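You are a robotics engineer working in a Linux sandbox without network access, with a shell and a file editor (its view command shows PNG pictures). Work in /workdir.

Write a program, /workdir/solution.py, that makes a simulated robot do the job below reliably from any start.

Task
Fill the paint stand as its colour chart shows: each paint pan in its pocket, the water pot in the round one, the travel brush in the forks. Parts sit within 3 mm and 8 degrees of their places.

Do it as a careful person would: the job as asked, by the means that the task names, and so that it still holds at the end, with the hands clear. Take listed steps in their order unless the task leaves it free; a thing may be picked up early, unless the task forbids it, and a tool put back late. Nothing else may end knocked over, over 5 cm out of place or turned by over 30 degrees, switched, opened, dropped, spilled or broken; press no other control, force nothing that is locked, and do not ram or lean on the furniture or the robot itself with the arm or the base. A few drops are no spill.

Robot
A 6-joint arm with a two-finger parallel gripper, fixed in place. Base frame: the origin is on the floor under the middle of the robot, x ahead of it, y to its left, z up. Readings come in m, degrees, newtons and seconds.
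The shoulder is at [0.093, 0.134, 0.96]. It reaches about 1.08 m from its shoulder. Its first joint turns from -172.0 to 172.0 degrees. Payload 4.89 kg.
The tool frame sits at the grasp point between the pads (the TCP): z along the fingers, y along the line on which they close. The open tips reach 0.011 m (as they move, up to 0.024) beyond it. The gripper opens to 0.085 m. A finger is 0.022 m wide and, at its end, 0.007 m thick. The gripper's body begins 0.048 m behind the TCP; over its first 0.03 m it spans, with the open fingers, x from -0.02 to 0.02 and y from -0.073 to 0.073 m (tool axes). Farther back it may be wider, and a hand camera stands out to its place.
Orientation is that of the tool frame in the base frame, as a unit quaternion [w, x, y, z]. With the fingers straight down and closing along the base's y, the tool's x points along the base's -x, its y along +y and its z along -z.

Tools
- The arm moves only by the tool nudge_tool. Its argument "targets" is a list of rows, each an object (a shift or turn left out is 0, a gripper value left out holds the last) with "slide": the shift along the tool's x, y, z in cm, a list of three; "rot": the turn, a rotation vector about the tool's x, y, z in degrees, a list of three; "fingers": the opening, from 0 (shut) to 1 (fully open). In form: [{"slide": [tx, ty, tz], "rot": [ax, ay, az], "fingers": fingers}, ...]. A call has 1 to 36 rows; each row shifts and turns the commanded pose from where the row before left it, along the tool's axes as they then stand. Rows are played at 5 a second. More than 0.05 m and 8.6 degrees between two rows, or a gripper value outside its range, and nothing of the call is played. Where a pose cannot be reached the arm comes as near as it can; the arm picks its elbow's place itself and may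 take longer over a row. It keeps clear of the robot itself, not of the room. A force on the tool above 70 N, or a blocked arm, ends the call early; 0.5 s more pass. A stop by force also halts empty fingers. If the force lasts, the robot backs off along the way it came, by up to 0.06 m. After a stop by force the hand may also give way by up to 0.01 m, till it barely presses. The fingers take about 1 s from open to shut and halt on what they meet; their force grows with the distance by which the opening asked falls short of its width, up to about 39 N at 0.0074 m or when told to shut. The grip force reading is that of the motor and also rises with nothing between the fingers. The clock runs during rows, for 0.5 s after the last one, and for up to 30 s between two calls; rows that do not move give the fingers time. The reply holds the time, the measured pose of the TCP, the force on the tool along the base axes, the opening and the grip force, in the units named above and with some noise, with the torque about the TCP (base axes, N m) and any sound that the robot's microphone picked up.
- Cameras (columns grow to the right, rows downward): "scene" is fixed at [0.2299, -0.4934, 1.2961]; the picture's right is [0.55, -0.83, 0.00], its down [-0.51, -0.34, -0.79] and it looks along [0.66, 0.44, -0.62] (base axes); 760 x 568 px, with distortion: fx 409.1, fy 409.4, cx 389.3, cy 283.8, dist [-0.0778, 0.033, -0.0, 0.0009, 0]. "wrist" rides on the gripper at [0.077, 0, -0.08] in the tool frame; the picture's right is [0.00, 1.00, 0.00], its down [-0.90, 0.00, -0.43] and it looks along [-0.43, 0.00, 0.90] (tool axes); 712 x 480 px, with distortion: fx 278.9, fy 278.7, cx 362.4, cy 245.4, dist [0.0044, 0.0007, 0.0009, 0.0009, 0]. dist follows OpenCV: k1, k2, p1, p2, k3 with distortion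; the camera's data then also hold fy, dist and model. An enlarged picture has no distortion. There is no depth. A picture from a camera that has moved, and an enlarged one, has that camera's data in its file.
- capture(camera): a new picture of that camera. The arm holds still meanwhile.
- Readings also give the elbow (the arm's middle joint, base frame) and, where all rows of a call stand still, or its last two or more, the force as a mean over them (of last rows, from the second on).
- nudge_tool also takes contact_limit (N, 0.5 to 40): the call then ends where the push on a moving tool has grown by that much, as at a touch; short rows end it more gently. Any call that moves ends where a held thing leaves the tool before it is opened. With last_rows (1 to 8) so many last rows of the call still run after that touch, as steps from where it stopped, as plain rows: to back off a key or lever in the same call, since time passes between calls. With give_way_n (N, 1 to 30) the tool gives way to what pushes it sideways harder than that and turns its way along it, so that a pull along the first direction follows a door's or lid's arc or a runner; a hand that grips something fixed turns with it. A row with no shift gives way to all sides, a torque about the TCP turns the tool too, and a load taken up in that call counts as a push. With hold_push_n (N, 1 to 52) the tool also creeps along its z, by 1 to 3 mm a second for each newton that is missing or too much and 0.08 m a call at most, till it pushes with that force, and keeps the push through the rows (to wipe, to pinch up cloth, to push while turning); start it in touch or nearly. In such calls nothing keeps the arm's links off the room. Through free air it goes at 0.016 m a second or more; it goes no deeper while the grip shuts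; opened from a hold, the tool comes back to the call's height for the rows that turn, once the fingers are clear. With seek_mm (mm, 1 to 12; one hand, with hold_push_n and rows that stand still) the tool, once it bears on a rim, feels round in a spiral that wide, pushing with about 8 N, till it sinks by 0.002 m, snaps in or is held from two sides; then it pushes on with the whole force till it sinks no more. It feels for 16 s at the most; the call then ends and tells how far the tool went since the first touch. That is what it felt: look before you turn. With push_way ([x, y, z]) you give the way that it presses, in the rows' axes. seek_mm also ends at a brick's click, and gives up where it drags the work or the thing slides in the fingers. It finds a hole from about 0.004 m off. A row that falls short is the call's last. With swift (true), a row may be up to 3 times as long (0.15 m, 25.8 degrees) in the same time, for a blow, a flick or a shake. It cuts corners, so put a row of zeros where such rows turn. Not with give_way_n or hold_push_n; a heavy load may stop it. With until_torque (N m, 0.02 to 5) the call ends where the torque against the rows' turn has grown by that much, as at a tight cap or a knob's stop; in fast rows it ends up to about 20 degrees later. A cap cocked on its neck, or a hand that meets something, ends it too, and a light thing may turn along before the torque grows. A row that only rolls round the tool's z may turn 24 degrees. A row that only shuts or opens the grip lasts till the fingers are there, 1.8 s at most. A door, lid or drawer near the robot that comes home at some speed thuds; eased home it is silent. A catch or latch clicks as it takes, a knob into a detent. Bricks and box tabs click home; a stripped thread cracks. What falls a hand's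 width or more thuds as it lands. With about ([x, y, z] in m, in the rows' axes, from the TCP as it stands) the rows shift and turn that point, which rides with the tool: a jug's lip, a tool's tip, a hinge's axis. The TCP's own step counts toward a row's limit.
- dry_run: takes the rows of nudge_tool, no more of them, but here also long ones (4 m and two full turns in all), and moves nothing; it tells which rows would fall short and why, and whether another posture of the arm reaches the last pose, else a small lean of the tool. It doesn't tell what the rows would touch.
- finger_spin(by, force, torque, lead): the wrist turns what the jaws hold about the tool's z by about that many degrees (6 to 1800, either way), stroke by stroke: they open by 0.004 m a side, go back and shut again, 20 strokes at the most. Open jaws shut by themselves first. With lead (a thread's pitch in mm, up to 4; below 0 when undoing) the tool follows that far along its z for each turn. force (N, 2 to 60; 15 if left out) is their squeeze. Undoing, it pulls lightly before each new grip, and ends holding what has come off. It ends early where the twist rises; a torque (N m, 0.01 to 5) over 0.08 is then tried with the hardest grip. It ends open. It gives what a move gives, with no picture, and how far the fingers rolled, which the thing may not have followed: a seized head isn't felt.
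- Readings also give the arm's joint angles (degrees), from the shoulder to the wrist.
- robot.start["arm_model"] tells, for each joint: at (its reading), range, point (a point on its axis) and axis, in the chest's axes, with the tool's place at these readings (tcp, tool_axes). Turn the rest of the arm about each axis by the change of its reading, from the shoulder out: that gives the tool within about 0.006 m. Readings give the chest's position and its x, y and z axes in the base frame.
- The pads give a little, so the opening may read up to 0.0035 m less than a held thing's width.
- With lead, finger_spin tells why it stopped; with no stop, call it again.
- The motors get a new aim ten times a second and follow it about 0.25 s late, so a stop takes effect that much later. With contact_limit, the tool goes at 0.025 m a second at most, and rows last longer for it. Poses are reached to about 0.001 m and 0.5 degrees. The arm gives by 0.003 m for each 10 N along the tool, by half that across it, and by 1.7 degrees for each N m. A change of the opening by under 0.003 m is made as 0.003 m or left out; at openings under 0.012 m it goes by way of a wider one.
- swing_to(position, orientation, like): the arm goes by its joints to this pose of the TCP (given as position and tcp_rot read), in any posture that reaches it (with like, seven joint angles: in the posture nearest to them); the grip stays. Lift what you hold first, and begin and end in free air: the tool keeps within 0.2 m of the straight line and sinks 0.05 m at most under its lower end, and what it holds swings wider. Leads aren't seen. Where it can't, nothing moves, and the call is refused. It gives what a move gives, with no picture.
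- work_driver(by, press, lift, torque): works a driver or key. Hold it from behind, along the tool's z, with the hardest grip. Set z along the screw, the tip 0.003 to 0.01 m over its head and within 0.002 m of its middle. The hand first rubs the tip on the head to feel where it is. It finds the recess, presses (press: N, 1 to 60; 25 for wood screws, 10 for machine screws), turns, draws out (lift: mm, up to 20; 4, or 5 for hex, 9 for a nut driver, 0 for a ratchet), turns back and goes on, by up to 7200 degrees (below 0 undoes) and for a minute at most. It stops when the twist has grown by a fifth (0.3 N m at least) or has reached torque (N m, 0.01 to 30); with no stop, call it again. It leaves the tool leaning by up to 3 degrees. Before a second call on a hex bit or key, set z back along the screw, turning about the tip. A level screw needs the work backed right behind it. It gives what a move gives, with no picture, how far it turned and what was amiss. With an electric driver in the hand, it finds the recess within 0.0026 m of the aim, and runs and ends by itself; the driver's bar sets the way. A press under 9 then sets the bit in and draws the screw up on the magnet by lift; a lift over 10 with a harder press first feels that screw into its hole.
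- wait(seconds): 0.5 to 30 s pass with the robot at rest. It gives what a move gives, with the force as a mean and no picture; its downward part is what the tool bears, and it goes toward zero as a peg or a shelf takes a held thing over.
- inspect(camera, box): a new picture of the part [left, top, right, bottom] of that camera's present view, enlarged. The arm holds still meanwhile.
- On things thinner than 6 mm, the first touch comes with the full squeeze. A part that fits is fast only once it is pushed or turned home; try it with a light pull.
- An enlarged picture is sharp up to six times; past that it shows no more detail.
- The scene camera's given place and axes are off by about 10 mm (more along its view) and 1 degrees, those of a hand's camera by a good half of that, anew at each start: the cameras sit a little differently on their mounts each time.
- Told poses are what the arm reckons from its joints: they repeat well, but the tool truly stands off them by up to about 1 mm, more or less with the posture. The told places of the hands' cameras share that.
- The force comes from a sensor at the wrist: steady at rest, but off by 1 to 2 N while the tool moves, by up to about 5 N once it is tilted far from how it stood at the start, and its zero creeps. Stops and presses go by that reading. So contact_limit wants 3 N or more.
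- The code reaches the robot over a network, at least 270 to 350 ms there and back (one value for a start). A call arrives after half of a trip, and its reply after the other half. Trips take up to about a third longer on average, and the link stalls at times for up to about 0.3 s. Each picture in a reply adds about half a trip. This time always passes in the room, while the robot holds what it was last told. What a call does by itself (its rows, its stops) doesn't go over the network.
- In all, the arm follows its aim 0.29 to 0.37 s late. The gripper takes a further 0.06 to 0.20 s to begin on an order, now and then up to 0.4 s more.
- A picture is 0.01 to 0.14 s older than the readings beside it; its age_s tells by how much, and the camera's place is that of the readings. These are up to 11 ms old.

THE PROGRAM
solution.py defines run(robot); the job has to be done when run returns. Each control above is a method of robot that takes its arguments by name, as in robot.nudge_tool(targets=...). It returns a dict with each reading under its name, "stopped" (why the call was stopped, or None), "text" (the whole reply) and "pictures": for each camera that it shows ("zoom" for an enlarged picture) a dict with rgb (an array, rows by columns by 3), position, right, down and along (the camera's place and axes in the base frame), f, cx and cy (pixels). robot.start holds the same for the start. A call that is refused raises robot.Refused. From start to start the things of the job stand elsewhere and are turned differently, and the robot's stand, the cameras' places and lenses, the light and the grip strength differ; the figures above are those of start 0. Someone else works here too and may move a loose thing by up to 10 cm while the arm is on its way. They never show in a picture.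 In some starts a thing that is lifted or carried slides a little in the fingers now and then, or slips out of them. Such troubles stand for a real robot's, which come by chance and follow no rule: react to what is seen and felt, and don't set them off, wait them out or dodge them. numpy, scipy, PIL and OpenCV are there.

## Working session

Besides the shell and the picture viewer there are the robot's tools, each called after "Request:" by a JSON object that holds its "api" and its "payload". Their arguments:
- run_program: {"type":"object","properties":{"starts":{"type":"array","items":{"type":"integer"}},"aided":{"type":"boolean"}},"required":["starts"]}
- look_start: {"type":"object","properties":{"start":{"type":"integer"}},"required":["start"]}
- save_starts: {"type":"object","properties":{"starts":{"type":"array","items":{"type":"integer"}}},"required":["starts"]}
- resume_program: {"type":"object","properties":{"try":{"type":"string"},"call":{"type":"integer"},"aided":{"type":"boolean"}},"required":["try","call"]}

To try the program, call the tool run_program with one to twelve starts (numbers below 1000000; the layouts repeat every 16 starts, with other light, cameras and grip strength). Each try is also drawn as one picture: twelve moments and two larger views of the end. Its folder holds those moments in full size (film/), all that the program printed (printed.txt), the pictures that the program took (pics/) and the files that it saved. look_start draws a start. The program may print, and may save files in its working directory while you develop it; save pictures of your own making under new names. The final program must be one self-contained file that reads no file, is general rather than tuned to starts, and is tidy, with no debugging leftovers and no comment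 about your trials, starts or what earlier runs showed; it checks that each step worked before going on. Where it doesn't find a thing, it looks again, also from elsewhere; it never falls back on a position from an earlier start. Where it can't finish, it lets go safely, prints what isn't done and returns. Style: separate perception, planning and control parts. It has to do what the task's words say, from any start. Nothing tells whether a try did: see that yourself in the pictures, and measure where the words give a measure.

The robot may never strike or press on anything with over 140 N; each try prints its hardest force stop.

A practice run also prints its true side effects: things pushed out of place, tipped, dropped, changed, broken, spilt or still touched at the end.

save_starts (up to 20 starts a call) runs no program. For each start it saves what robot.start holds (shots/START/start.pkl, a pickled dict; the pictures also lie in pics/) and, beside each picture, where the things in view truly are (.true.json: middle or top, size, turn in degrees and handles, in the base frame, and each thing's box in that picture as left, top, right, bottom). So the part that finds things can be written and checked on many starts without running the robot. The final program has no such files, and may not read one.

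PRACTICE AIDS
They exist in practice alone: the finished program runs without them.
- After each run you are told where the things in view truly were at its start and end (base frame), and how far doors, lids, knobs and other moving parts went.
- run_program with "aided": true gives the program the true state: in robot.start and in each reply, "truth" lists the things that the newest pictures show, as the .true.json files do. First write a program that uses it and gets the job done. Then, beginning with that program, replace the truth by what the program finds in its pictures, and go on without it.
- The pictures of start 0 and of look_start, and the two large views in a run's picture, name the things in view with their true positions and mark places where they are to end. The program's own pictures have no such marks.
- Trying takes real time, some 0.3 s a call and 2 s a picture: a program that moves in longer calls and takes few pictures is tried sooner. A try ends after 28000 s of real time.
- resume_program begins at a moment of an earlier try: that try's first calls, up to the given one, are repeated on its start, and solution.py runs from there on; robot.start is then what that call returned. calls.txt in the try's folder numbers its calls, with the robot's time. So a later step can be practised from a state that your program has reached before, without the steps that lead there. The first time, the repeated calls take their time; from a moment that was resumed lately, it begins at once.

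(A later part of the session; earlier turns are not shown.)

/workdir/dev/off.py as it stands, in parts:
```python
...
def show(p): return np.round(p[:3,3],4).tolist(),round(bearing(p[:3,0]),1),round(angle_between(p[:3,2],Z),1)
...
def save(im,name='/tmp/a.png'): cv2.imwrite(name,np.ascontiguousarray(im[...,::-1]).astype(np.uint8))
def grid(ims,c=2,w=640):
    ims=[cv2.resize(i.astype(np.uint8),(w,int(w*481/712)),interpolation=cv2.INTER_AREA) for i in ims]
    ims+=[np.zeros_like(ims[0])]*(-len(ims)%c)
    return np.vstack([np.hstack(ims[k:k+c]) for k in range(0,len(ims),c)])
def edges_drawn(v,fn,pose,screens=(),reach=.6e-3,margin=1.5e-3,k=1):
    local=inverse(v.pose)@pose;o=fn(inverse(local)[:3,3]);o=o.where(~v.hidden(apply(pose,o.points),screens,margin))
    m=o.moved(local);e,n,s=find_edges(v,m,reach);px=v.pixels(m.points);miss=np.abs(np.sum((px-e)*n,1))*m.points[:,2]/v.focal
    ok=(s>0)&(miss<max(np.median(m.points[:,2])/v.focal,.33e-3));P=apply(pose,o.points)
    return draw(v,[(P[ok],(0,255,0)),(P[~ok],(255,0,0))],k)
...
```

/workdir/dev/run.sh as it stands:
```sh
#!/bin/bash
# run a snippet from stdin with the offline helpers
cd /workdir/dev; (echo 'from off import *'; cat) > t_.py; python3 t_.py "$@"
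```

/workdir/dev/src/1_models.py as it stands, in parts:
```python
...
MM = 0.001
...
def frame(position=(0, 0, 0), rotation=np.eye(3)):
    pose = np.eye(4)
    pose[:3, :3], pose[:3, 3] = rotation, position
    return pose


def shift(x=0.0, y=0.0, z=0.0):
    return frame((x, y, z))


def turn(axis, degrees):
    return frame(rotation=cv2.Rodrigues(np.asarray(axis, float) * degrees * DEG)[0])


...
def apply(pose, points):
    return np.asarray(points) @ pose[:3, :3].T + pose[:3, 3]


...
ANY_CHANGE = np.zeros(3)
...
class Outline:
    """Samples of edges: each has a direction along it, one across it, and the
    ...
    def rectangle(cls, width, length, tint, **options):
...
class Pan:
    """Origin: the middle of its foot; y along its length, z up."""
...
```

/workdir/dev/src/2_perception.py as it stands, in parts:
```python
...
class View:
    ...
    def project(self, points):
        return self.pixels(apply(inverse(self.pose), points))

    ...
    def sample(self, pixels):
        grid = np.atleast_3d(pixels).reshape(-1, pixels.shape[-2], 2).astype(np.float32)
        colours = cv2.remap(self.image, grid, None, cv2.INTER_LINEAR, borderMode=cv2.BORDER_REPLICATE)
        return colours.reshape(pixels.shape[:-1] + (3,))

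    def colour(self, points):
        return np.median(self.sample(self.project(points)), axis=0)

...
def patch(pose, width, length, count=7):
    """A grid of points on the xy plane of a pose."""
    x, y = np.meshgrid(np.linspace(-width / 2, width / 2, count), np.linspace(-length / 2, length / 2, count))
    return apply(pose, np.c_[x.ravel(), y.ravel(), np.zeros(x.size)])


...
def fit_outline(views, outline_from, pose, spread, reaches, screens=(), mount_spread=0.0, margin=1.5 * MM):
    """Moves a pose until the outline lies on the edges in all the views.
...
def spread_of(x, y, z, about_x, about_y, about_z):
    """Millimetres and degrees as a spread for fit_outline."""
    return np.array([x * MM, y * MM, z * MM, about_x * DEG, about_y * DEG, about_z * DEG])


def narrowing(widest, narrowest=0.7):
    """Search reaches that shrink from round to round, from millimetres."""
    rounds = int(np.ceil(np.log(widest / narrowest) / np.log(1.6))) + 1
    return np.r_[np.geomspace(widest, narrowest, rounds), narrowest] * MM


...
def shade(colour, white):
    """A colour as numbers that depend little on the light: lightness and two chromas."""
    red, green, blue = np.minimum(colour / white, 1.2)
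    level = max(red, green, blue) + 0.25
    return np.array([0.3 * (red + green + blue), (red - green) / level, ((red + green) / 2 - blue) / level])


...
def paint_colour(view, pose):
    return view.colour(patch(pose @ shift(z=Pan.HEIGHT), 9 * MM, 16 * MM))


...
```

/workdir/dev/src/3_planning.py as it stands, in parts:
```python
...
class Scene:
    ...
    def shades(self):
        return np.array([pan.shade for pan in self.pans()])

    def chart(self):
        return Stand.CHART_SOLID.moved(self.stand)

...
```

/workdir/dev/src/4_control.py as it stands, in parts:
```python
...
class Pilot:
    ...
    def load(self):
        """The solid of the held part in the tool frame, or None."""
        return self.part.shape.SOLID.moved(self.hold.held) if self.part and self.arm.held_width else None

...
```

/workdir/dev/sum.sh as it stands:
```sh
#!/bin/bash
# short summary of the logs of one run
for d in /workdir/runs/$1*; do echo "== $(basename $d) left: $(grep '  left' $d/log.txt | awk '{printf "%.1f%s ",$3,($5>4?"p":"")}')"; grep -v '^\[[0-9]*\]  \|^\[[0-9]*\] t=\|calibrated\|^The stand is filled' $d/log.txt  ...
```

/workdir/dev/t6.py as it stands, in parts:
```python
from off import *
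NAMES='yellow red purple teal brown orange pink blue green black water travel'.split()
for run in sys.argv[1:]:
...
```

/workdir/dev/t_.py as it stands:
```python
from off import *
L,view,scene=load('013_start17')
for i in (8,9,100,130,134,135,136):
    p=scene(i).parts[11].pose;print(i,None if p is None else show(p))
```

Request:
{"api": "run_program", "payload": {"starts": [32,35,37,38,39,40,41,42,43,45,46,47], "aided": true}}

```text
start 32: the program ran to its end; ended at 581 s after 227 calls; force stops 0; side effects: none; picture: runs/014_start32/film.png
truly, at the start (base frame, m): paint stand middle [0.832, -0.072, 0.813], turned 20.0 degrees; yellow paint pan middle [0.866, 0.24, 0.772], turned -84.0 degrees; orange paint pan middle [0.809, -0.353, 0.772], turned -11.0 degrees; red paint pan middle [0.81, 0.139, 0.772], turned -163.0 degrees; pink paint pan middle [0.757, -0.246, 0.772], turned -101.0 degrees; purple paint pan middle [0.817, 0.194, 0.772], turned 173.0 degrees; blue paint pan middle [0.77, 0.242, 0.772], turned -22.0 degrees; teal paint pan middle [0.817, -0.245, 0.772], turned -76.0 degrees; green paint pan middle [0.823, 0.245, 0.772], turned -4.0 degrees; brown paint pan middle [0.812, -0.301, 0.772], turned -96.0 degrees; black paint pan middle [0.771, 0.19, 0.772], turned -92.0 degrees; water pot middle [0.753, -0.342, 0.782], turned -91.0 degrees; travel brush middle [0.87, -0.301, 0.782], turned -91.0 degrees
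truly, at the end (base frame, m): paint stand middle [0.832, -0.072, 0.813], turned 20.0 degrees; yellow paint pan middle [0.742, -0.084, 0.77], turned 20.0 degrees; orange paint pan middle [0.76, -0.133, 0.77], turned 20.0 degrees; red paint pan middle [0.771, -0.074, 0.77], turned -159.0 degrees; pink paint pan middle [0.79, -0.121, 0.77], turned 20.0 degrees; purple paint pan middle [0.8, -0.063, 0.77], turned -160.0 degrees; blue paint pan middle [0.818, -0.111, 0.77], turned 20.0 degrees; teal paint pan middle [0.83, -0.052, 0.77], turned 20.0 degrees; green paint pan middle [0.847, -0.101, 0.77], turned 20.0 degrees; brown paint pan middle [0.858, -0.041, 0.77], turned 20.0 degrees; black paint pan middle [0.877, -0.09, 0.77], turned 20.0 degrees; water pot middle [0.907, -0.034, 0.78], turned -70.0 degrees; travel brush middle [0.86, -0.136, 0.785], turned 20.0 degrees; brush board middle [0.813, -0.299, 0.768], turned -91.0 degrees; wood chip middle [1.028, -0.076, 0.751], turned -102.0 degrees; front bumper middle [1.043, -0.023, 0.751], turned -12.0 degrees
seated 12 real s 554 pics 72

start 35: the program ran to its end; ended at 544 s after 217 calls; force stops 0; side effects: none; picture: runs/014_start35/film.png
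truly, at the start (base frame, m): paint stand middle [0.774, 0.007, 0.813], turned -161.0 degrees; yellow paint pan middle [0.82, 0.297, 0.772], turned -82.0 degrees; orange paint pan middle [0.744, -0.302, 0.772], turned -10.0 degrees; red paint pan middle [0.738, 0.189, 0.772], turned -76.0 degrees; pink paint pan middle [0.69, -0.196, 0.772], turned -100.0 degrees; purple paint pan middle [0.82, 0.245, 0.772], turned -105.0 degrees; blue paint pan middle [0.724, 0.295, 0.772], turned -20.0 degrees; teal paint pan middle [0.75, -0.194, 0.772], turned -75.0 degrees; green paint pan middle [0.769, 0.287, 0.772], turned -52.0 degrees; brown paint pan middle [0.737, -0.257, 0.772], turned 177.0 degrees; black paint pan middle [0.771, 0.23, 0.772], turned 110.0 degrees; water pot middle [0.688, -0.292, 0.782], turned -90.0 degrees; travel brush middle [0.804, -0.248, 0.782], turned -90.0 degrees; pan board middle [0.77, 0.245, 0.758], turned -90.0 degrees
truly, at the end (base frame, m): paint stand middle [0.774, 0.007, 0.813], turned -161.0 degrees; yellow paint pan middle [0.864, 0.017, 0.77], turned -161.0 degrees; orange paint pan middle [0.847, 0.066, 0.77], turned 19.0 degrees; red paint pan middle [0.835, 0.007, 0.77], turned -161.0 degrees; pink paint pan middle [0.818, 0.056, 0.77], turned -161.0 degrees; purple paint pan middle [0.805, -0.003, 0.77], turned -161.0 degrees; blue paint pan middle [0.788, 0.046, 0.77], turned 19.0 degrees; teal paint pan middle [0.776, -0.013, 0.77], turned 19.0 degrees; green paint pan middle [0.759, 0.036, 0.77], turned 19.0 degrees; brown paint pan middle [0.747, -0.023, 0.77], turned -161.0 degrees; black paint pan middle [0.73, 0.026, 0.77], turned 19.0 degrees; water pot middle [0.698, -0.029, 0.78], turned -72.0 degrees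; travel brush middle [0.747, 0.071, 0.785], turned -161.0 degrees; brush board middle [0.746, -0.248, 0.768], turned -90.0 degrees; wood chip middle [0.978, -0.026, 0.751], turned -102.0 degrees; front bumper middle [0.993, 0.027, 0.751], turned -12.0 degrees
seated 12 real s 533 pics 72

start 37: the program ran to its end; ended at 656 s after 254 calls; force stops 0; side effects: none; picture: runs/014_start37/film.png
truly, at the start (base frame, m): paint stand middle [0.796, 0.046, 0.815], turned 160.0 degrees; yellow paint pan middle [0.775, 0.245, 0.772], turned 9.0 degrees; orange paint pan middle [0.788, -0.25, 0.772], turned -88.0 degrees; red paint pan middle [0.722, 0.241, 0.772], turned 5.0 degrees; pink paint pan middle [0.714, -0.143, 0.772], turned -100.0 degrees; purple paint pan middle [0.82, 0.295, 0.772], turned -105.0 degrees; blue paint pan middle [0.721, 0.319, 0.772], turned -130.0 degrees; teal paint pan middle [0.774, -0.141, 0.772], turned -75.0 degrees; green paint pan middle [0.818, 0.241, 0.772], turned -65.0 degrees; brown paint pan middle [0.77, -0.197, 0.772], turned -95.0 degrees; black paint pan middle [0.775, 0.315, 0.772], turned 180.0 degrees; water pot middle [0.712, -0.239, 0.782], turned -90.0 degrees; travel brush middle [0.828, -0.196, 0.782], turned -90.0 degrees; pan board middle [0.77, 0.295, 0.758], turned -90.0 degrees
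truly, at the end (base frame, m): paint stand middle [0.796, 0.046, 0.815], turned 160.0 degrees; yellow paint pan middle [0.872, -0.002, 0.771], turned -20.0 degrees; orange paint pan middle [0.89, 0.047, 0.772], turned -20.0 degrees; red paint pan middle [0.843, 0.008, 0.771], turned -19.0 degrees; pink paint pan middle [0.86, 0.057, 0.772], turned -20.0 degrees; purple paint pan middle [0.814, 0.02, 0.771], turned 160.0 degrees; blue paint pan middle [0.831, 0.068, 0.772], turned 160.0 degrees; teal paint pan middle [0.785, 0.03, 0.771], turned -20.0 degrees; green paint pan middle [0.802, 0.078, 0.772], turned -19.0 degrees; brown paint pan middle [0.755, 0.041, 0.771], turned -20.0 degrees; black paint pan middle [0.772, 0.089, 0.772], turned 160.0 degrees; water pot middle [0.714, 0.066, 0.781], turned -70.0 degrees; travel brush middle [0.813, 0.113, 0.788], turned 160.0 degrees; pan board middle [0.77, 0.295, 0.758], turned -90.0 degrees; front bumper middle [0.949, 0.08, 0.752], turned -6.0 degrees; rear bumper middle [1.017, 0.11, 0.751], turned -49.0 degrees
seated 12 real s 612 pics 81

start 38: the program ran to its end; ended at 566 s after 227 calls; force stops 0; side effects: none; picture: runs/014_start38/film.png
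truly, at the start (base frame, m): paint stand middle [0.738, 0.087, 0.813], turned 1.0 degrees; yellow paint pan middle [0.77, 0.347, 0.772], turned -82.0 degrees; orange paint pan middle [0.718, -0.249, 0.772], turned -10.0 degrees; red paint pan middle [0.672, 0.241, 0.772], turned 5.0 degrees; pink paint pan middle [0.664, -0.143, 0.772], turned -100.0 degrees; purple paint pan middle [0.77, 0.295, 0.772], turned -105.0 degrees; blue paint pan middle [0.721, 0.328, 0.772], turned -172.0 degrees; teal paint pan middle [0.724, -0.141, 0.772], turned -75.0 degrees; green paint pan middle [0.719, 0.255, 0.772], turned -25.0 degrees; brown paint pan middle [0.734, -0.19, 0.772], turned -30.0 degrees; black paint pan middle [0.676, 0.293, 0.772], turned -90.0 degrees; water pot middle [0.662, -0.239, 0.782], turned -90.0 degrees; travel brush middle [0.778, -0.196, 0.782], turned -90.0 degrees
truly, at the end (base frame, m): paint stand middle [0.738, 0.087, 0.813], turned 1.0 degrees; yellow paint pan middle [0.649, 0.104, 0.77], turned 2.0 degrees; orange paint pan middle [0.65, 0.053, 0.77], turned 1.0 degrees; red paint pan middle [0.68, 0.105, 0.77], turned -178.0 degrees; pink paint pan middle [0.681, 0.053, 0.77], turned 2.0 degrees; purple paint pan middle [0.712, 0.106, 0.77], turned -178.0 degrees; blue paint pan middle [0.712, 0.054, 0.77], turned -179.0 degrees; teal paint pan middle [0.742, 0.106, 0.77], turned 1.0 degrees; green paint pan middle [0.744, 0.054, 0.77], turned -179.0 degrees; brown paint pan middle [0.773, 0.107, 0.77], turned 2.0 degrees; black paint pan middle [0.775, 0.056, 0.77], turned -179.0 degrees; water pot middle [0.821, 0.099, 0.78], turned -68.0 degrees; travel brush middle [0.744, 0.018, 0.785], turned 1.0 degrees; wood chip middle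 [0.928, 0.024, 0.751], turned -102.0 degrees; front bumper middle [0.943, 0.077, 0.751], turned -12.0 degrees; brush board middle [0.72, -0.195, 0.768], turned -90.0 degrees
seated 12 real s 567 pics 75

start 39: the program ran to its end; ended at 541 s after 214 calls; force stops 0; side effects: none; picture: runs/014_start39/film.png
truly, at the start (base frame, m): paint stand middle [0.792, -0.053, 0.813], turned -155.0 degrees; yellow paint pan middle [0.82, 0.247, 0.772], turned -82.0 degrees; orange paint pan middle [0.761, -0.347, 0.772], turned -5.0 degrees; red paint pan middle [0.811, 0.147, 0.772], turned 82.0 degrees; pink paint pan middle [0.698, -0.246, 0.772], turned -95.0 degrees; purple paint pan middle [0.79, 0.196, 0.772], turned 166.0 degrees; blue paint pan middle [0.739, 0.236, 0.772], turned 170.0 degrees; teal paint pan middle [0.758, -0.239, 0.772], turned -70.0 degrees; green paint pan middle [0.764, 0.144, 0.772], turned -124.0 degrees; brown paint pan middle [0.758, -0.295, 0.772], turned -90.0 degrees; black paint pan middle [0.726, 0.193, 0.772], turned -90.0 degrees; water pot middle [0.704, -0.342, 0.782], turned -85.0 degrees; travel brush middle [0.816, -0.289, 0.782], turned -85.0 degrees; brush board middle [0.758, -0.293, 0.768], turned -85.0 degrees
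truly, at the end (base frame, m): paint stand middle [0.792, -0.053, 0.813], turned -155.0 degrees; yellow paint pan middle [0.88, -0.034, 0.77], turned -156.0 degrees; orange paint pan middle [0.859, 0.013, 0.77], turned 25.0 degrees; red paint pan middle [0.851, -0.048, 0.77], turned 25.0 degrees; pink paint pan middle [0.831, 0.0, 0.77], turned -155.0 degrees; purple paint pan middle [0.824, -0.06, 0.77], turned -156.0 degrees; blue paint pan middle [0.802, -0.013, 0.77], turned -155.0 degrees; teal paint pan middle [0.796, -0.073, 0.77], turned -156.0 degrees; green paint pan middle [0.774, -0.026, 0.77], turned -155.0 degrees; brown paint pan middle [0.767, -0.086, 0.77], turned -155.0 degrees; black paint pan middle [0.745, -0.039, 0.77], turned -155.0 degrees; water pot middle [0.72, -0.097, 0.78], turned -56.0 degrees; travel brush middle [0.758, 0.007, 0.785], turned -155.0 degrees; pan board middle [0.77, 0.195, 0.758], turned -90.0 degrees; wood chip middle [0.978, -0.076, 0.751], turned -102.0 degrees; front bumper middle [0.993, -0.023, 0.751], turned -12.0 degrees
seated 12 real s 544 pics 70

start 40: the program ran to its end; ended at 537 s after 218 calls; force stops 0; side effects: none; picture: runs/014_start40/film.png
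truly, at the start (base frame, m): paint stand middle [0.892, 0.004, 0.813], turned -19.0 degrees; yellow paint pan middle [0.92, 0.297, 0.772], turned -82.0 degrees; orange paint pan middle [0.864, -0.297, 0.772], turned 0.0 degrees; red paint pan middle [0.879, 0.253, 0.772], turned 43.0 degrees; pink paint pan middle [0.792, -0.202, 0.772], turned -90.0 degrees; purple paint pan middle [0.876, 0.304, 0.772], turned 162.0 degrees; blue paint pan middle [0.824, 0.295, 0.772], turned -20.0 degrees; teal paint pan middle [0.851, -0.19, 0.772], turned -65.0 degrees; green paint pan middle [0.918, 0.191, 0.772], turned -65.0 degrees; brown paint pan middle [0.873, -0.241, 0.772], turned -109.0 degrees; black paint pan middle [0.859, 0.201, 0.772], turned -179.0 degrees; water pot middle [0.807, -0.297, 0.782], turned -80.0 degrees; travel brush middle [0.914, -0.235, 0.782], turned -80.0 degrees
truly, at the end (base frame, m): paint stand middle [0.89, 0.005, 0.813], turned -19.0 degrees; yellow paint pan middle [0.813, 0.052, 0.77], turned -19.0 degrees; orange paint pan middle [0.797, 0.003, 0.77], turned -19.0 degrees; red paint pan middle [0.842, 0.042, 0.77], turned -19.0 degrees; pink paint pan middle [0.826, -0.007, 0.77], turned -19.0 degrees; purple paint pan middle [0.872, 0.032, 0.77], turned 161.0 degrees; blue paint pan middle [0.855, -0.017, 0.77], turned -19.0 degrees; teal paint pan middle [0.901, 0.022, 0.77], turned -19.0 degrees; green paint pan middle [0.884, -0.027, 0.77], turned -19.0 degrees; brown paint pan middle [0.931, 0.011, 0.77], turned -19.0 degrees; black paint pan middle [0.914, -0.038, 0.77], turned -19.0 degrees; water pot middle [0.973, -0.013, 0.78], turned -48.0 degrees; travel brush middle [0.872, -0.062, 0.785], turned -19.0 degrees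; brush board middle [0.857, -0.244, 0.768], turned -80.0 degrees; wood chip middle [1.078, -0.027, 0.751], turned -102.0 degrees; front bumper middle [1.093, 0.027, 0.751], turned -12.0 degrees
seated 12 real s 517 pics 71

start 41: the program ran to its end; ended at 846 s after 313 calls; force stops 0; side effects: none; picture: runs/014_start41/film.png
truly, at the start (base frame, m): paint stand middle [0.771, -0.054, 0.813], turned -176.0 degrees; yellow paint pan middle [0.82, 0.247, 0.772], turned -82.0 degrees; orange paint pan middle [0.758, -0.344, 0.772], turned -9.0 degrees; red paint pan middle [0.722, 0.141, 0.772], turned 5.0 degrees; pink paint pan middle [0.702, -0.239, 0.772], turned -99.0 degrees; purple paint pan middle [0.82, 0.195, 0.772], turned -105.0 degrees; blue paint pan middle [0.772, 0.196, 0.772], turned 2.0 degrees; teal paint pan middle [0.762, -0.236, 0.772], turned -74.0 degrees; green paint pan middle [0.818, 0.141, 0.772], turned -65.0 degrees; brown paint pan middle [0.759, -0.292, 0.772], turned -94.0 degrees; black paint pan middle [0.734, 0.23, 0.772], turned 153.0 degrees; water pot middle [0.702, -0.335, 0.782], turned -89.0 degrees; travel brush middle [0.818, -0.29, 0.782], turned -89.0 degrees; brush board middle [0.759, -0.29, 0.768], turned -89.0 degrees; pan board middle [0.77, 0.195, 0.758], turned -90.0 degrees
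truly, at the end (base frame, m): paint stand middle [0.771, -0.054, 0.813], turned -176.0 degrees; yellow paint pan middle [0.861, -0.067, 0.77], turned -176.0 degrees; orange paint pan middle [0.856, -0.016, 0.77], turned 4.0 degrees; red paint pan middle [0.83, -0.07, 0.77], turned 4.0 degrees; pink paint pan middle [0.825, -0.018, 0.77], turned 4.0 degrees; purple paint pan middle [0.798, -0.072, 0.77], turned -176.0 degrees; blue paint pan middle [0.795, -0.02, 0.77], turned 4.0 degrees; teal paint pan middle [0.767, -0.074, 0.77], turned -176.0 degrees; green paint pan middle [0.764, -0.022, 0.77], turned 4.0 degrees; brown paint pan middle [0.736, -0.077, 0.77], turned 4.0 degrees; black paint pan middle [0.733, -0.025, 0.77], turned -176.0 degrees; water pot middle [0.688, -0.07, 0.78], turned -69.0 degrees; travel brush middle [0.76, 0.014, 0.785], turned -176.0 degrees; pan board middle [0.77, 0.195, 0.758], turned -90.0 degrees; front bumper middle [0.993, -0.023, 0.751], turned -12.0 degrees; wood chip middle [0.978, -0.076, 0.751], turned -102.0 degrees
seated 12 real s 792 pics 105

start 42: the program ran to its end; ended at 680 s after 248 calls; force stops 0; side effects: none; picture: runs/014_start42/film.png
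truly, at the start (base frame, m): paint stand middle [0.959, -0.048, 0.813], turned -178.0 degrees; yellow paint pan middle [0.927, 0.246, 0.772], turned -88.0 degrees; orange paint pan middle [0.895, -0.354, 0.772], turned -8.0 degrees; red paint pan middle [0.872, 0.141, 0.772], turned 5.0 degrees; pink paint pan middle [0.838, -0.25, 0.772], turned -98.0 degrees; purple paint pan middle [0.944, 0.2, 0.772], turned -65.0 degrees; blue paint pan middle [0.874, 0.245, 0.772], turned -20.0 degrees; teal paint pan middle [0.898, -0.246, 0.772], turned -73.0 degrees; green paint pan middle [0.968, 0.141, 0.772], turned -65.0 degrees; brown paint pan middle [0.896, -0.302, 0.772], turned -93.0 degrees; black paint pan middle [0.914, 0.163, 0.772], turned -89.0 degrees; water pot middle [0.839, -0.346, 0.782], turned -88.0 degrees; travel brush middle [0.954, -0.299, 0.782], turned -88.0 degrees
truly, at the end (base frame, m): paint stand middle [0.958, -0.047, 0.813], turned -176.0 degrees; yellow paint pan middle [1.047, -0.061, 0.77], turned -176.0 degrees; orange paint pan middle [1.043, -0.009, 0.77], turned 4.0 degrees; red paint pan middle [1.016, -0.063, 0.77], turned 4.0 degrees; pink paint pan middle [1.012, -0.011, 0.77], turned -176.0 degrees; purple paint pan middle [0.985, -0.065, 0.77], turned -176.0 degrees; blue paint pan middle [0.981, -0.013, 0.77], turned 4.0 degrees; teal paint pan middle [0.954, -0.067, 0.77], turned 4.0 degrees; green paint pan middle [0.95, -0.015, 0.77], turned 4.0 degrees; brown paint pan middle [0.923, -0.069, 0.77], turned 4.0 degrees; black paint pan middle [0.919, -0.017, 0.77], turned -176.0 degrees; water pot middle [0.875, -0.062, 0.78], turned -65.0 degrees; travel brush middle [0.941, 0.022, 0.785], turned -176.0 degrees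; pan board middle [0.92, 0.195, 0.758], turned -90.0 degrees; front bumper middle [1.143, -0.023, 0.751], turned -12.0 degrees; wood chip middle [1.128, -0.077, 0.751], turned -102.0 degrees
seated 12 real s 701 pics 80

start 43: the program ran to its end; ended at 611 s after 233 calls; force stops 0; side effects: none; picture: runs/014_start43/film.png
truly, at the start (base frame, m): paint stand middle [0.906, 0.063, 0.813], turned 11.0 degrees; yellow paint pan middle [0.92, 0.347, 0.772], turned -82.0 degrees; orange paint pan middle [0.857, -0.244, 0.772], turned -4.0 degrees; red paint pan middle [0.877, 0.3, 0.772], turned 6.0 degrees; pink paint pan middle [0.792, -0.144, 0.772], turned -94.0 degrees; purple paint pan middle [0.92, 0.295, 0.772], turned -105.0 degrees; blue paint pan middle [0.838, 0.345, 0.772], turned 56.0 degrees; teal paint pan middle [0.851, -0.136, 0.772], turned -69.0 degrees; green paint pan middle [0.894, 0.243, 0.772], turned -103.0 degrees; brown paint pan middle [0.836, -0.192, 0.772], turned 1.0 degrees; black paint pan middle [0.826, 0.293, 0.772], turned -90.0 degrees; water pot middle [0.8, -0.24, 0.782], turned -84.0 degrees; travel brush middle [0.911, -0.185, 0.782], turned -84.0 degrees
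truly, at the end (base frame, m): paint stand middle [0.906, 0.063, 0.813], turned 10.0 degrees; yellow paint pan middle [0.816, 0.066, 0.77], turned 10.0 degrees; orange paint pan middle [0.825, 0.016, 0.77], turned 11.0 degrees; red paint pan middle [0.846, 0.072, 0.77], turned -170.0 degrees; pink paint pan middle [0.856, 0.021, 0.77], turned 10.0 degrees; purple paint pan middle [0.877, 0.077, 0.77], turned 11.0 degrees; blue paint pan middle [0.886, 0.027, 0.77], turned 11.0 degrees; teal paint pan middle [0.907, 0.083, 0.77], turned 10.0 degrees; green paint pan middle [0.916, 0.033, 0.77], turned -170.0 degrees; brown paint pan middle [0.937, 0.089, 0.77], turned 10.0 degrees; black paint pan middle [0.948, 0.038, 0.77], turned -170.0 degrees; water pot middle [0.986, 0.088, 0.78], turned -73.0 degrees; travel brush middle [0.923, -0.004, 0.785], turned 10.0 degrees; wood chip middle [1.078, 0.024, 0.751], turned -102.0 degrees; brush board middle [0.853, -0.19, 0.768], turned -84.0 degrees; front bumper middle [1.093, 0.077, 0.751], turned -12.0 degrees
seated 12 real s 593 pics 75

start 45: the program ran to its end; ended at 586 s after 225 calls; force stops 0; side effects: none; picture: runs/014_start45/film.png
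truly, at the start (base frame, m): paint stand middle [0.865, -0.072, 0.813], turned -163.0 degrees; yellow paint pan middle [0.854, 0.2, 0.772], turned 172.0 degrees; orange paint pan middle [0.858, -0.403, 0.772], turned 26.0 degrees; red paint pan middle [0.772, 0.091, 0.772], turned 5.0 degrees; pink paint pan middle [0.758, -0.315, 0.772], turned -89.0 degrees; purple paint pan middle [0.87, 0.145, 0.772], turned -105.0 degrees; blue paint pan middle [0.774, 0.195, 0.772], turned -20.0 degrees; teal paint pan middle [0.817, -0.302, 0.772], turned -64.0 degrees; green paint pan middle [0.868, 0.091, 0.772], turned -65.0 degrees; brown paint pan middle [0.823, -0.357, 0.772], turned -84.0 degrees; black paint pan middle [0.787, 0.14, 0.772], turned 44.0 degrees; water pot middle [0.774, -0.409, 0.782], turned -79.0 degrees; travel brush middle [0.88, -0.345, 0.782], turned -79.0 degrees; pan board middle [0.82, 0.145, 0.758], turned -90.0 degrees
truly, at the end (base frame, m): paint stand middle [0.865, -0.072, 0.813], turned -163.0 degrees; yellow paint pan middle [0.955, -0.064, 0.77], turned -163.0 degrees; orange paint pan middle [0.94, -0.015, 0.77], turned 17.0 degrees; red paint pan middle [0.925, -0.073, 0.77], turned 17.0 degrees; pink paint pan middle [0.91, -0.024, 0.77], turned 17.0 degrees; purple paint pan middle [0.896, -0.083, 0.77], turned -163.0 degrees; blue paint pan middle [0.88, -0.033, 0.77], turned 17.0 degrees; teal paint pan middle [0.866, -0.092, 0.77], turned 17.0 degrees; green paint pan middle [0.851, -0.043, 0.77], turned -163.0 degrees; brown paint pan middle [0.837, -0.101, 0.77], turned 18.0 degrees; black paint pan middle [0.821, -0.052, 0.77], turned 17.0 degrees; water pot middle [0.788, -0.106, 0.78], turned -61.0 degrees; travel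 brush middle [0.839, -0.007, 0.785], turned -163.0 degrees; front bumper middle [1.043, -0.073, 0.751], turned -12.0 degrees; brush board middle [0.824, -0.355, 0.768], turned -79.0 degrees; rear bumper middle [1.067, -0.04, 0.751], turned -49.0 degrees
seated 12 real s 601 pics 75

start 46: the program ran to its end; ended at 595 s after 222 calls; force stops 0; side effects: none; picture: runs/014_start46/film.png
truly, at the start (base frame, m): paint stand middle [0.863, 0.052, 0.813], turned 168.0 degrees; yellow paint pan middle [0.87, 0.347, 0.772], turned -82.0 degrees; orange paint pan middle [0.81, -0.244, 0.772], turned 5.0 degrees; red paint pan middle [0.819, 0.251, 0.772], turned -134.0 degrees; pink paint pan middle [0.731, -0.155, 0.772], turned -85.0 degrees; purple paint pan middle [0.869, 0.248, 0.772], turned 139.0 degrees; blue paint pan middle [0.856, 0.311, 0.772], turned -99.0 degrees; teal paint pan middle [0.789, -0.138, 0.772], turned -60.0 degrees; green paint pan middle [0.77, 0.244, 0.772], turned -157.0 degrees; brown paint pan middle [0.782, -0.192, 0.772], turned 130.0 degrees; black paint pan middle [0.776, 0.293, 0.772], turned -90.0 degrees; water pot middle [0.754, -0.248, 0.782], turned -75.0 degrees; travel brush middle [0.855, -0.177, 0.782], turned -75.0 degrees; pan board middle [0.82, 0.295, 0.758], turned -90.0 degrees
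truly, at the end (base frame, m): paint stand middle [0.862, 0.053, 0.813], turned 167.0 degrees; yellow paint pan middle [0.944, 0.014, 0.77], turned -13.0 degrees; orange paint pan middle [0.955, 0.065, 0.77], turned -12.0 degrees; red paint pan middle [0.913, 0.021, 0.77], turned 168.0 degrees; pink paint pan middle [0.925, 0.072, 0.77], turned -13.0 degrees; purple paint pan middle [0.883, 0.028, 0.77], turned 167.0 degrees; blue paint pan middle [0.895, 0.079, 0.77], turned 168.0 degrees; teal paint pan middle [0.854, 0.034, 0.77], turned -12.0 degrees; green paint pan middle [0.864, 0.085, 0.77], turned 168.0 degrees; brown paint pan middle [0.823, 0.041, 0.77], turned 168.0 degrees; black paint pan middle [0.834, 0.092, 0.77], turned 168.0 degrees; water pot middle [0.778, 0.061, 0.78], turned -48.0 degrees; travel brush middle [0.873, 0.121, 0.785], turned 167.0 degrees; pan board middle [0.82, 0.295, 0.758], turned -90.0 degrees; front bumper middle [1.043, 0.077, 0.751], turned -12.0 degrees; rear bumper middle [1.067, 0.11, 0.751], turned -49.0 degrees
seated 12 real s 575 pics 71

start 47: the program ran to its end; ended at 537 s after 216 calls; force stops 0; side effects: none; picture: runs/014_start47/film.png
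truly, at the start (base frame, m): paint stand middle [0.862, -0.052, 0.813], turned -78.0 degrees; yellow paint pan middle [0.871, 0.243, 0.772], turned -175.0 degrees; orange paint pan middle [0.829, -0.347, 0.772], turned -11.0 degrees; red paint pan middle [0.822, 0.141, 0.772], turned 5.0 degrees; pink paint pan middle [0.776, -0.24, 0.772], turned -101.0 degrees; purple paint pan middle [0.92, 0.195, 0.772], turned -105.0 degrees; blue paint pan middle [0.824, 0.245, 0.772], turned -20.0 degrees; teal paint pan middle [0.836, -0.239, 0.772], turned -76.0 degrees; green paint pan middle [0.918, 0.141, 0.772], turned -65.0 degrees; brown paint pan middle [0.832, -0.295, 0.772], turned -96.0 degrees; black paint pan middle [0.826, 0.193, 0.772], turned -90.0 degrees; water pot middle [0.773, -0.336, 0.782], turned -91.0 degrees; travel brush middle [0.89, -0.294, 0.782], turned -91.0 degrees
truly, at the end (base frame, m): paint stand middle [0.862, -0.051, 0.813], turned -78.0 degrees; yellow paint pan middle [0.863, 0.039, 0.77], turned 102.0 degrees; orange paint pan middle [0.812, 0.029, 0.77], turned -78.0 degrees; red paint pan middle [0.869, 0.008, 0.77], turned -79.0 degrees; pink paint pan middle [0.819, -0.002, 0.77], turned -78.0 degrees; purple paint pan middle [0.875, -0.022, 0.77], turned -78.0 degrees; blue paint pan middle [0.825, -0.033, 0.77], turned -78.0 degrees; teal paint pan middle [0.882, -0.053, 0.77], turned -79.0 degrees; green paint pan middle [0.831, -0.063, 0.77], turned -79.0 degrees; brown paint pan middle [0.888, -0.083, 0.77], turned -78.0 degrees; black paint pan middle [0.837, -0.093, 0.77], turned -78.0 degrees; water pot middle [0.888, -0.132, 0.78], turned -71.0 degrees; travel brush middle [0.795, -0.07, 0.785], turned -78.0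 degrees; pan board middle [0.87, 0.195, 0.758], turned -90.0 degrees; brush board middle [0.832, -0.293, 0.768], turned -91.0 degrees; front bumper middle [1.093, -0.023, 0.751], turned -12.0 degrees
seated 12 real s 553 pics 70
```

```bash
cd /workdir; dev/sum.sh 014 | cut -c1-200 | grep -v "track sweep"
```

```text
== 014_start32 left: -0.4 0.1 -0.2 -0.0 0.1 0.2 0.1 -0.1 -0.2 0.1 -0.6 -0.2 
[80] ! set down [812.8, -244.2, 801.3] yaw 101.0 tilt 0.3 lean 0
== 014_start35 left: -0.0 0.3 -0.4 -0.3 -0.0 0.8 -0.0 0.1 0.3 -0.1 -0.1 0.1 
== 014_start37 left: 0.1 0.3 -0.1 -0.3 0.0 0.3 0.3 0.2 0.4 0.0 -0.7 -0.5 
[63] ! v23 examined pan 1 of the back row [775.0, 244.0, 773.0] -> ([775.2, 243.6, 772.8], 10, 0) [('yellow', [0.775, 0.245, 0.772], 9.0, 0)]
[76] ! v28 examined pan 1 of the back row [775.0, 244.0, 773.0] -> ([775.4, 243.5, 772.8], 10, 0) [('yellow', [0.775, 0.245, 0.772], 9.0, 0)]
[89] ! set down [770.0, 239.4, 801.3] yaw 9.9 tilt 0.0 lean 0
== 014_start38 left: -0.1 -0.3 -0.2 -0.1 -0.4 -0.3 -0.3 -0.1 -0.3 -0.6 -0.5 -1.1 
== 014_start39 left: 0.3 -0.1 -0.3 -0.3 0.1 -0.1 -0.1 -0.5 -0.4 -0.2 0.2 0.6 
== 014_start40 left: -0.3 -0.1 0.1 -0.5 -0.5 0.2 -0.0 0.2 0.0 -0.6 -0.1 -0.7 
[34] ! v13 sits pan 1 of the back row [0.0, 0.0, 0.0] 0.0 False sup 1.00 seen 1.00
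== 014_start41 left: 0.1 0.0 -0.1 -0.2 0.1 0.2 -0.1 0.3 -0.1 -0.3 2.4 -4.5p 0.6 
   [57] nudge_tool ['stopped in row 16: the held thing left the tool; the commanded pose is now the measured one'] width 0.0094
Setback with pan 3 of the back row: it slipped out of the fingers.
[69] ! v24 examined pan 3 of the back row [803.0, -16.0, 775.0] -> ([803.8, -15.9, 775.4], 163, 0) [('purple', [0.804, -0.016, 0.775], 164.0, 0)]
   [92] nudge_tool ['stopped in row 20: the held thing left the tool; the commanded pose is now the measured one'] width 0.0122
Setback with pan 4 of the back row: it slipped out of the fingers.
[104] ! v35 examined pan 4 of the back row [784.0, 5.0, 775.0] -> ([784.0, 4.9, 775.2], 34, 0) [('teal p', [0.784, 0.005, 0.775], -146.0, 0)]
[115] ! set down [769.4, 140.2, 801.1] yaw 34.0 tilt 0.3 lean 0
[144] ! v46 examined pan 5 of the back row [732.0, 127.0, 768.0] -> False []
[150] ! v49 examined pan 5 of the back row [839.0, 120.0, 768.0] -> False []
[156] ! v52 examined pan 5 of the back row [837.0, -262.0, 768.0] -> False []
[164] ! v56 examined pan 5 of the back row [1011.0, 83.0, 768.0] -> False []
[170] ! v59 examined pan 5 of the back row [819.0, 115.0, 768.0] -> False []
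[178] ! v63 examined pan 5 of the back row [746.0, -293.0, 768.0] -> ([759.5, -292.4, 772.2], 86, 0) [('brown ', [0.759, -0.292, 0.772], -94.0, 0)]
== 014_start42 left: 0.3 -0.4 0.0 0.1 0.2 -0.2 0.1 0.1 -0.6 -0.2 -0.6 -0.8 
[35] ! slid from [958.0, -32.9, 768.8] yaw -176.9 tilt 0.5 goal [878.0, 7.1, 768.8] yaw -176.9 tilt 0.5 got [878.1, 5.8, 768.9] yaw -176.3 tilt 0.5
[134] ! v45 sits pan 1 of the front row [-0.0, 0.0, 0.0] 0.0 False sup 1.00 seen 1.00
[246] ! slid from [881.8, 7.4, 769.8] yaw -176.6 tilt 0.4 goal [962.0, -32.2, 769.8] yaw -176.6 tilt 0.4 got [955.8, -32.8, 769.7] yaw -175.0 tilt 0.3
== 014_start43 left: 0.3 -0.0 -0.2 0.4 0.2 -0.0 -0.0 0.4 0.2 0.0 3.7 -4.2p -0.8 
Setback with pan 3 of the back row: the fingers did not close on it.
[68] ! v23 examined pan 3 of the back row [896.0, 343.0, 772.0] -> ([897.2, 342.2, 772.5], 76, 0) [('purple', [0.896, 0.344, 0.772], -104.0, 0)]
== 014_start45 left: -0.4 -0.2 -0.2 -0.1 -0.3 0.1 -0.3 -0.2 -0.3 0.1 2.1 -3.4p -0.1 
== 014_start46 left: -0.3 -0.3 -0.4 -0.5 0.1 -0.1 0.0 -0.3 0.1 -0.1 2.2 -3.4p -0.2 
[66] ! v23 sits pan 4 of the back row [0.0, 0.0, 0.0] 0.0 False sup 0.75 seen 1.00
== 014_start47 left: -0.2 -0.4 -0.0 -0.2 -0.1 -0.3 -0.1 -0.3 -0.2 -0.1 2.1 -3.2p -1.3 
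```

```bash
cd /workdir && dev/run.sh <<'E'
ims=[]
def dbg(run,i,k,pose=None):
    L,view,scene=load(run);v=view(i);sc=scene(i);part=sc.parts[k]
    NAMES='yellow red purple teal brown orange pink blue green black water travel'.split()
    t=[t for t in L[i]['truth'] if t['name'].startswith(NAMES[k])][0]
    pose=frame(np.array(t['centre'])-Z*.0062)@turn(Z,t['yaw'])
    fn=partial(Pan.paint_outline,paint_colour(v,pose))
    fit=fit_outline([v],fn,pose,spread_of(9,9,15,0,0,8),narrowing(2.5,.8),[sc.chart()],margin=0.)
    top=fit.pose@shift(z=Pan.HEIGHT);paint = v.sample(v.project(patch(top, 13 * MM, 23 * MM)));colour=np.median(paint,axis=0)
    ring = Outline.rectangle(18.1 * MM, 29.1 * MM, ANY_CHANGE)
    rings = [ring.points + step * MM * ring.across for step in (-0.4, 0, 0.4)]
    rings = v.sample(v.project(apply(top, rings)))
    rim = rings[rings.min(axis=2).argmax(axis=0), np.arange(rings.shape[1])]
    white = rim[np.argsort(rim.min(axis=1))[len(rim) // 2:]].mean(axis=0)
    print(run,i,'sup',round(fit.support,2),round(fit.seen,2),'col',colour.round(),'even',np.percentile(np.abs(paint - colour).max(axis=1), 80).round(),'rim25',np.percentile(rim.min(axis=1), 25).round(),'white',white.round(),'shade',shade(colour,white).round(2),part.shade.round(2),np.linalg.norm(shade(colour,white)-sc.shades(),axis=1).round(2))
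    im=edges_drawn(v,fn,fit.pose,margin=0.,k=3)
    c=(v.project(fit.pose[:3,3][None]+Z*.013)[0]*3).astype(int)
    r=int(.035*v.focal/np.linalg.norm(v.eye-pose[:3,3])*3)
    ims.append(cv2.resize(cv2.getRectSubPix(im,(2*r,2*r),tuple(map(float,c))),(300,300)))
dbg('014_start37',19,0);dbg('014_start37',24,0);dbg('014_start40',13,0);dbg('014_start42',45,5);dbg('014_start46',23,3);dbg('014_start41',8,4);dbg('014_start41',60,4);dbg('014_start41',64,4)
save(np.vstack([np.hstack(ims[:4]),np.hstack(ims[4:])]))
E
```

```text
014_start37 19 sup 1.0 1.0 col [236. 197.  39.] even 34.0 rim25 189.0 white [248. 237. 227.] shade [0.59 0.1  0.6 ] [0.59 0.1  0.58] [0.02 0.59 0.96 1.05 0.5  0.3  0.63 1.12 0.64 0.72]
014_start37 24 sup 1.0 1.0 col [238. 198.  40.] even 34.0 rim25 192.0 white [245. 235. 225.] shade [0.6 0.1 0.6] [0.59 0.1  0.58] [0.02 0.59 0.96 1.05 0.51 0.3  0.62 1.12 0.65 0.73]
014_start40 13 sup 1.0 1.0 col [211. 188.  33.] even 35.0 rim25 183.0 white [231. 233. 230.] shade [0.56 0.09 0.62] [0.59 0.11 0.6 ] [0.04 0.6  0.97 1.07 0.5  0.31 0.64 1.16 0.65 0.75]
014_start42 45 sup 1.0 1.0 col [215. 125.  46.] even 33.0 rim25 198.0 white [242. 242. 243.] shade [0.48 0.33 0.45] [0.49 0.36 0.43] [0.28 0.31 0.81 1.09 0.31 0.04 0.47 1.07 0.76 0.62]
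014_start46 23 sup 1.0 1.0 col [ 43. 125. 129.] even 14.0 rim25 189.0 white [234. 239. 237.] shade [ 0.37 -0.43 -0.24] [ 0.42 -0.42 -0.25] [1.01 1.11 0.63 0.05 0.8  1.07 0.84 0.4  0.48 0.56]
014_start41 8 sup 1.0 1.0 col [95. 66. 51.] even 3.0 rim25 175.0 white [196. 204. 215.] shade [0.31 0.22 0.23] [0.27 0.25 0.25] [0.44 0.34 0.57 0.85 0.05 0.29 0.42 0.77 0.58 0.31]
014_start41 60 sup 0.0 0.0 col [182. 180. 171.] even 95.0 rim25 130.0 white [214. 222. 226.] shade [0.73 0.03 0.07] [0.27 0.25 0.25] [0.5  0.66 0.55 0.68 0.53 0.52 0.29 0.65 0.59 0.56]
numpy/_core/fromnumeric.py:3860: RuntimeWarning: Mean of empty slice.
  return _methods._mean(a, axis=axis, dtype=dtype,
numpy/_core/_methods.py:144: RuntimeWarning: invalid value encountered in scalar divide
  ret = ret.dtype.type(ret / rcount)
Traceback (most recent call last):
  File "/workdir/dev/t_.py", line 21, in <module>
    dbg('014_start37',19,0);dbg('014_start37',24,0);dbg('014_start40',13,0);dbg('014_start42',45,5);dbg('014_start46',23,3);dbg('014_start41',8,4);dbg('014_start41',60,4);dbg('014_start41',64,4)
                                                                                                                                                   ~~~^^^^^^^^^^^^^^^^^^^^
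  File "/workdir/dev/t_.py", line 17, in dbg
    im=edges_drawn(v,fn,fit.pose,margin=0.,k=3)
  File "/workdir/dev/off.py", line 41, in edges_drawn
    m=o.moved(local);e,n,s=find_edges(v,m,reach);px=v.pixels(m.points);miss=np.abs(np.sum((px-e)*n,1))*m.points[:,2]/v.focal
                           ~~~~~~~~~~^^^^^^^^^^^
  File "sol", line 552, in find_edges
ValueError: arange: cannot compute length
```

View /tmp/a.png

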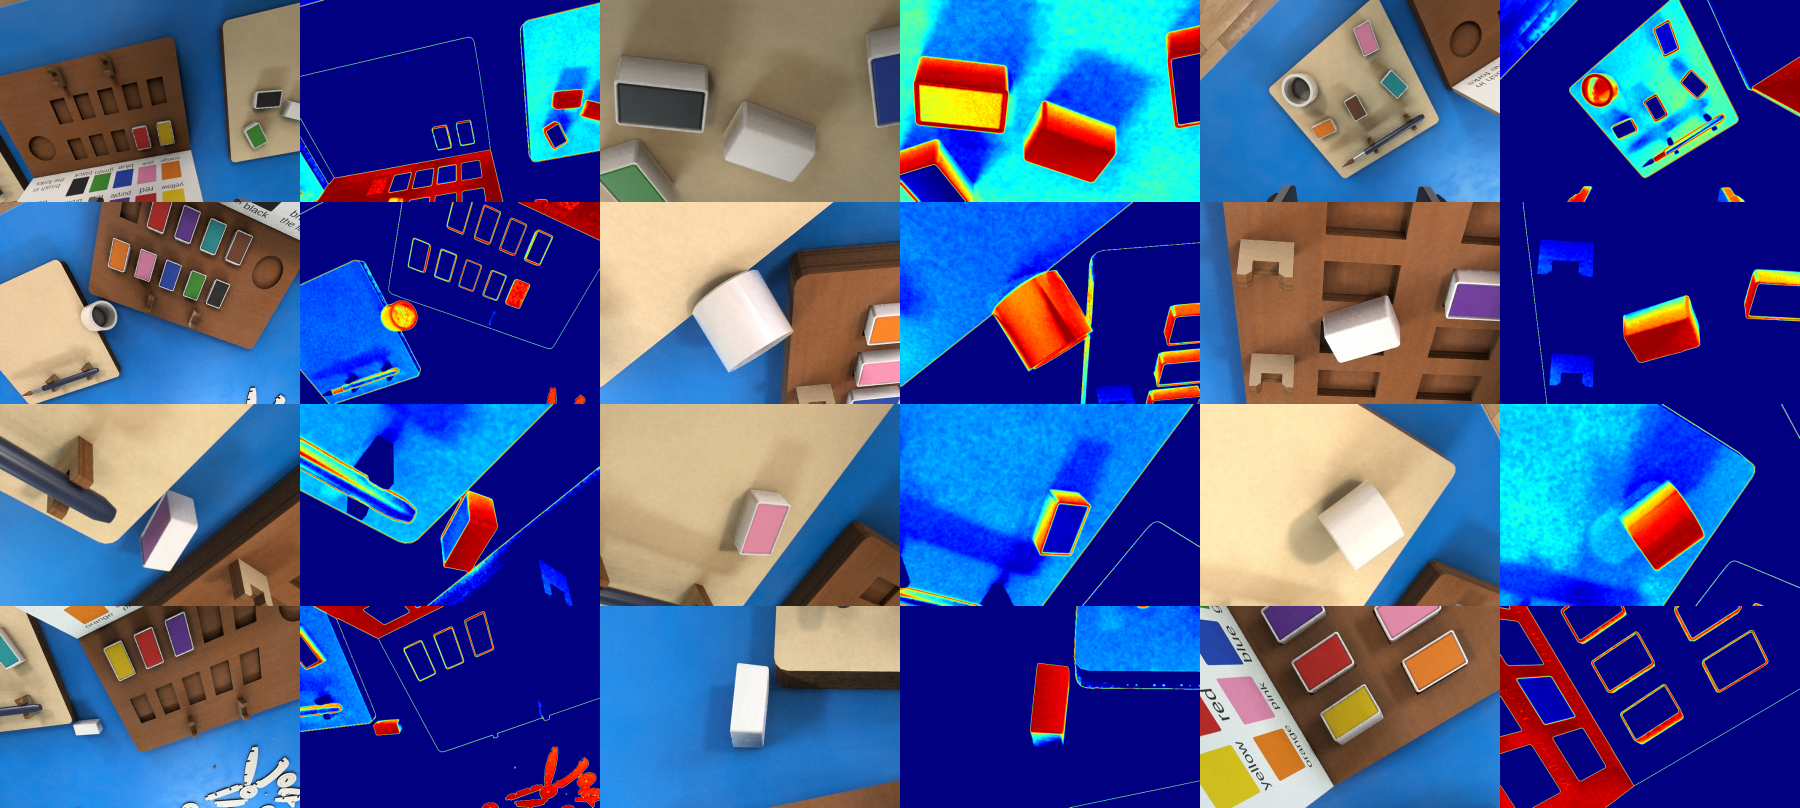

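```bash
cd /workdir && grep -n "^\[1[23][0-9]\]\|^\[14[0-4]\]" runs/014_start41/log.txt | cut -c1-170 | tail -12; dev/run.sh <<'E'
L,view,scene=load('014_start41')
last=None
for i in range(8,66):
    p=scene(i).parts[4].pose;s=None if p is None else show(p)[:2]
    if s!=last: print(i,s);last=s
save(grid([view(i).image for i in (42,43,46,49,52,60)],3,500))
E
```

```text
45:[123]   v38 track locate_stand True sup 0.95 seen 0.55 [-0.67, -0.17, 0.26] [-0.02, -0.07, 0.04]
46:[125]   v39 in hand [0.41, 0.13, -0.34] [0.0, 0.2, 0.4]
47:[126]   v40 track locate_stand True sup 0.91 seen 0.44 [-0.36, 0.05, 0.06] [-0.01, -0.02, -0.06]
48:[128]   left -0.16 - 0 [-0.2, 0.2, 0.0] True
49:[131]   v41 track place True sup 0.94 seen 0.50 [0.11, -0.14, -0.12] [0.0, -0.01, -0.0]
50:[131]   v41 sits pan 4 of the back row [0.2, -0.4, 0.0] 0.0 True sup 0.98 seen 1.00
51:[131] t=355.1 pan 5 of the back row [770.7, -16.5, 768.7] yaw 6.1 tilt 0.0 direct True hold 19/0.8 roll 0 open 29 cost 0.0
52:[138]   v43 track sweep True sup 0.92 seen 0.92 [0.49, 0.29, -0.3] [0.03, 0.03, 0.01]
53:[144] ! v46 examined pan 5 of the back row [732.0, 127.0, 768.0] -> False []
9 ([0.7594, -0.292, 0.7657], np.float64(85.6))
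31 ([0.7584, -0.2929, 0.7657], np.float64(85.9))
37 ([0.7707, -0.0165, 0.7687], np.float64(6.1))
43 None
64 ([0.7595, -0.2924, 0.7657], np.float64(85.8))
65 None
```

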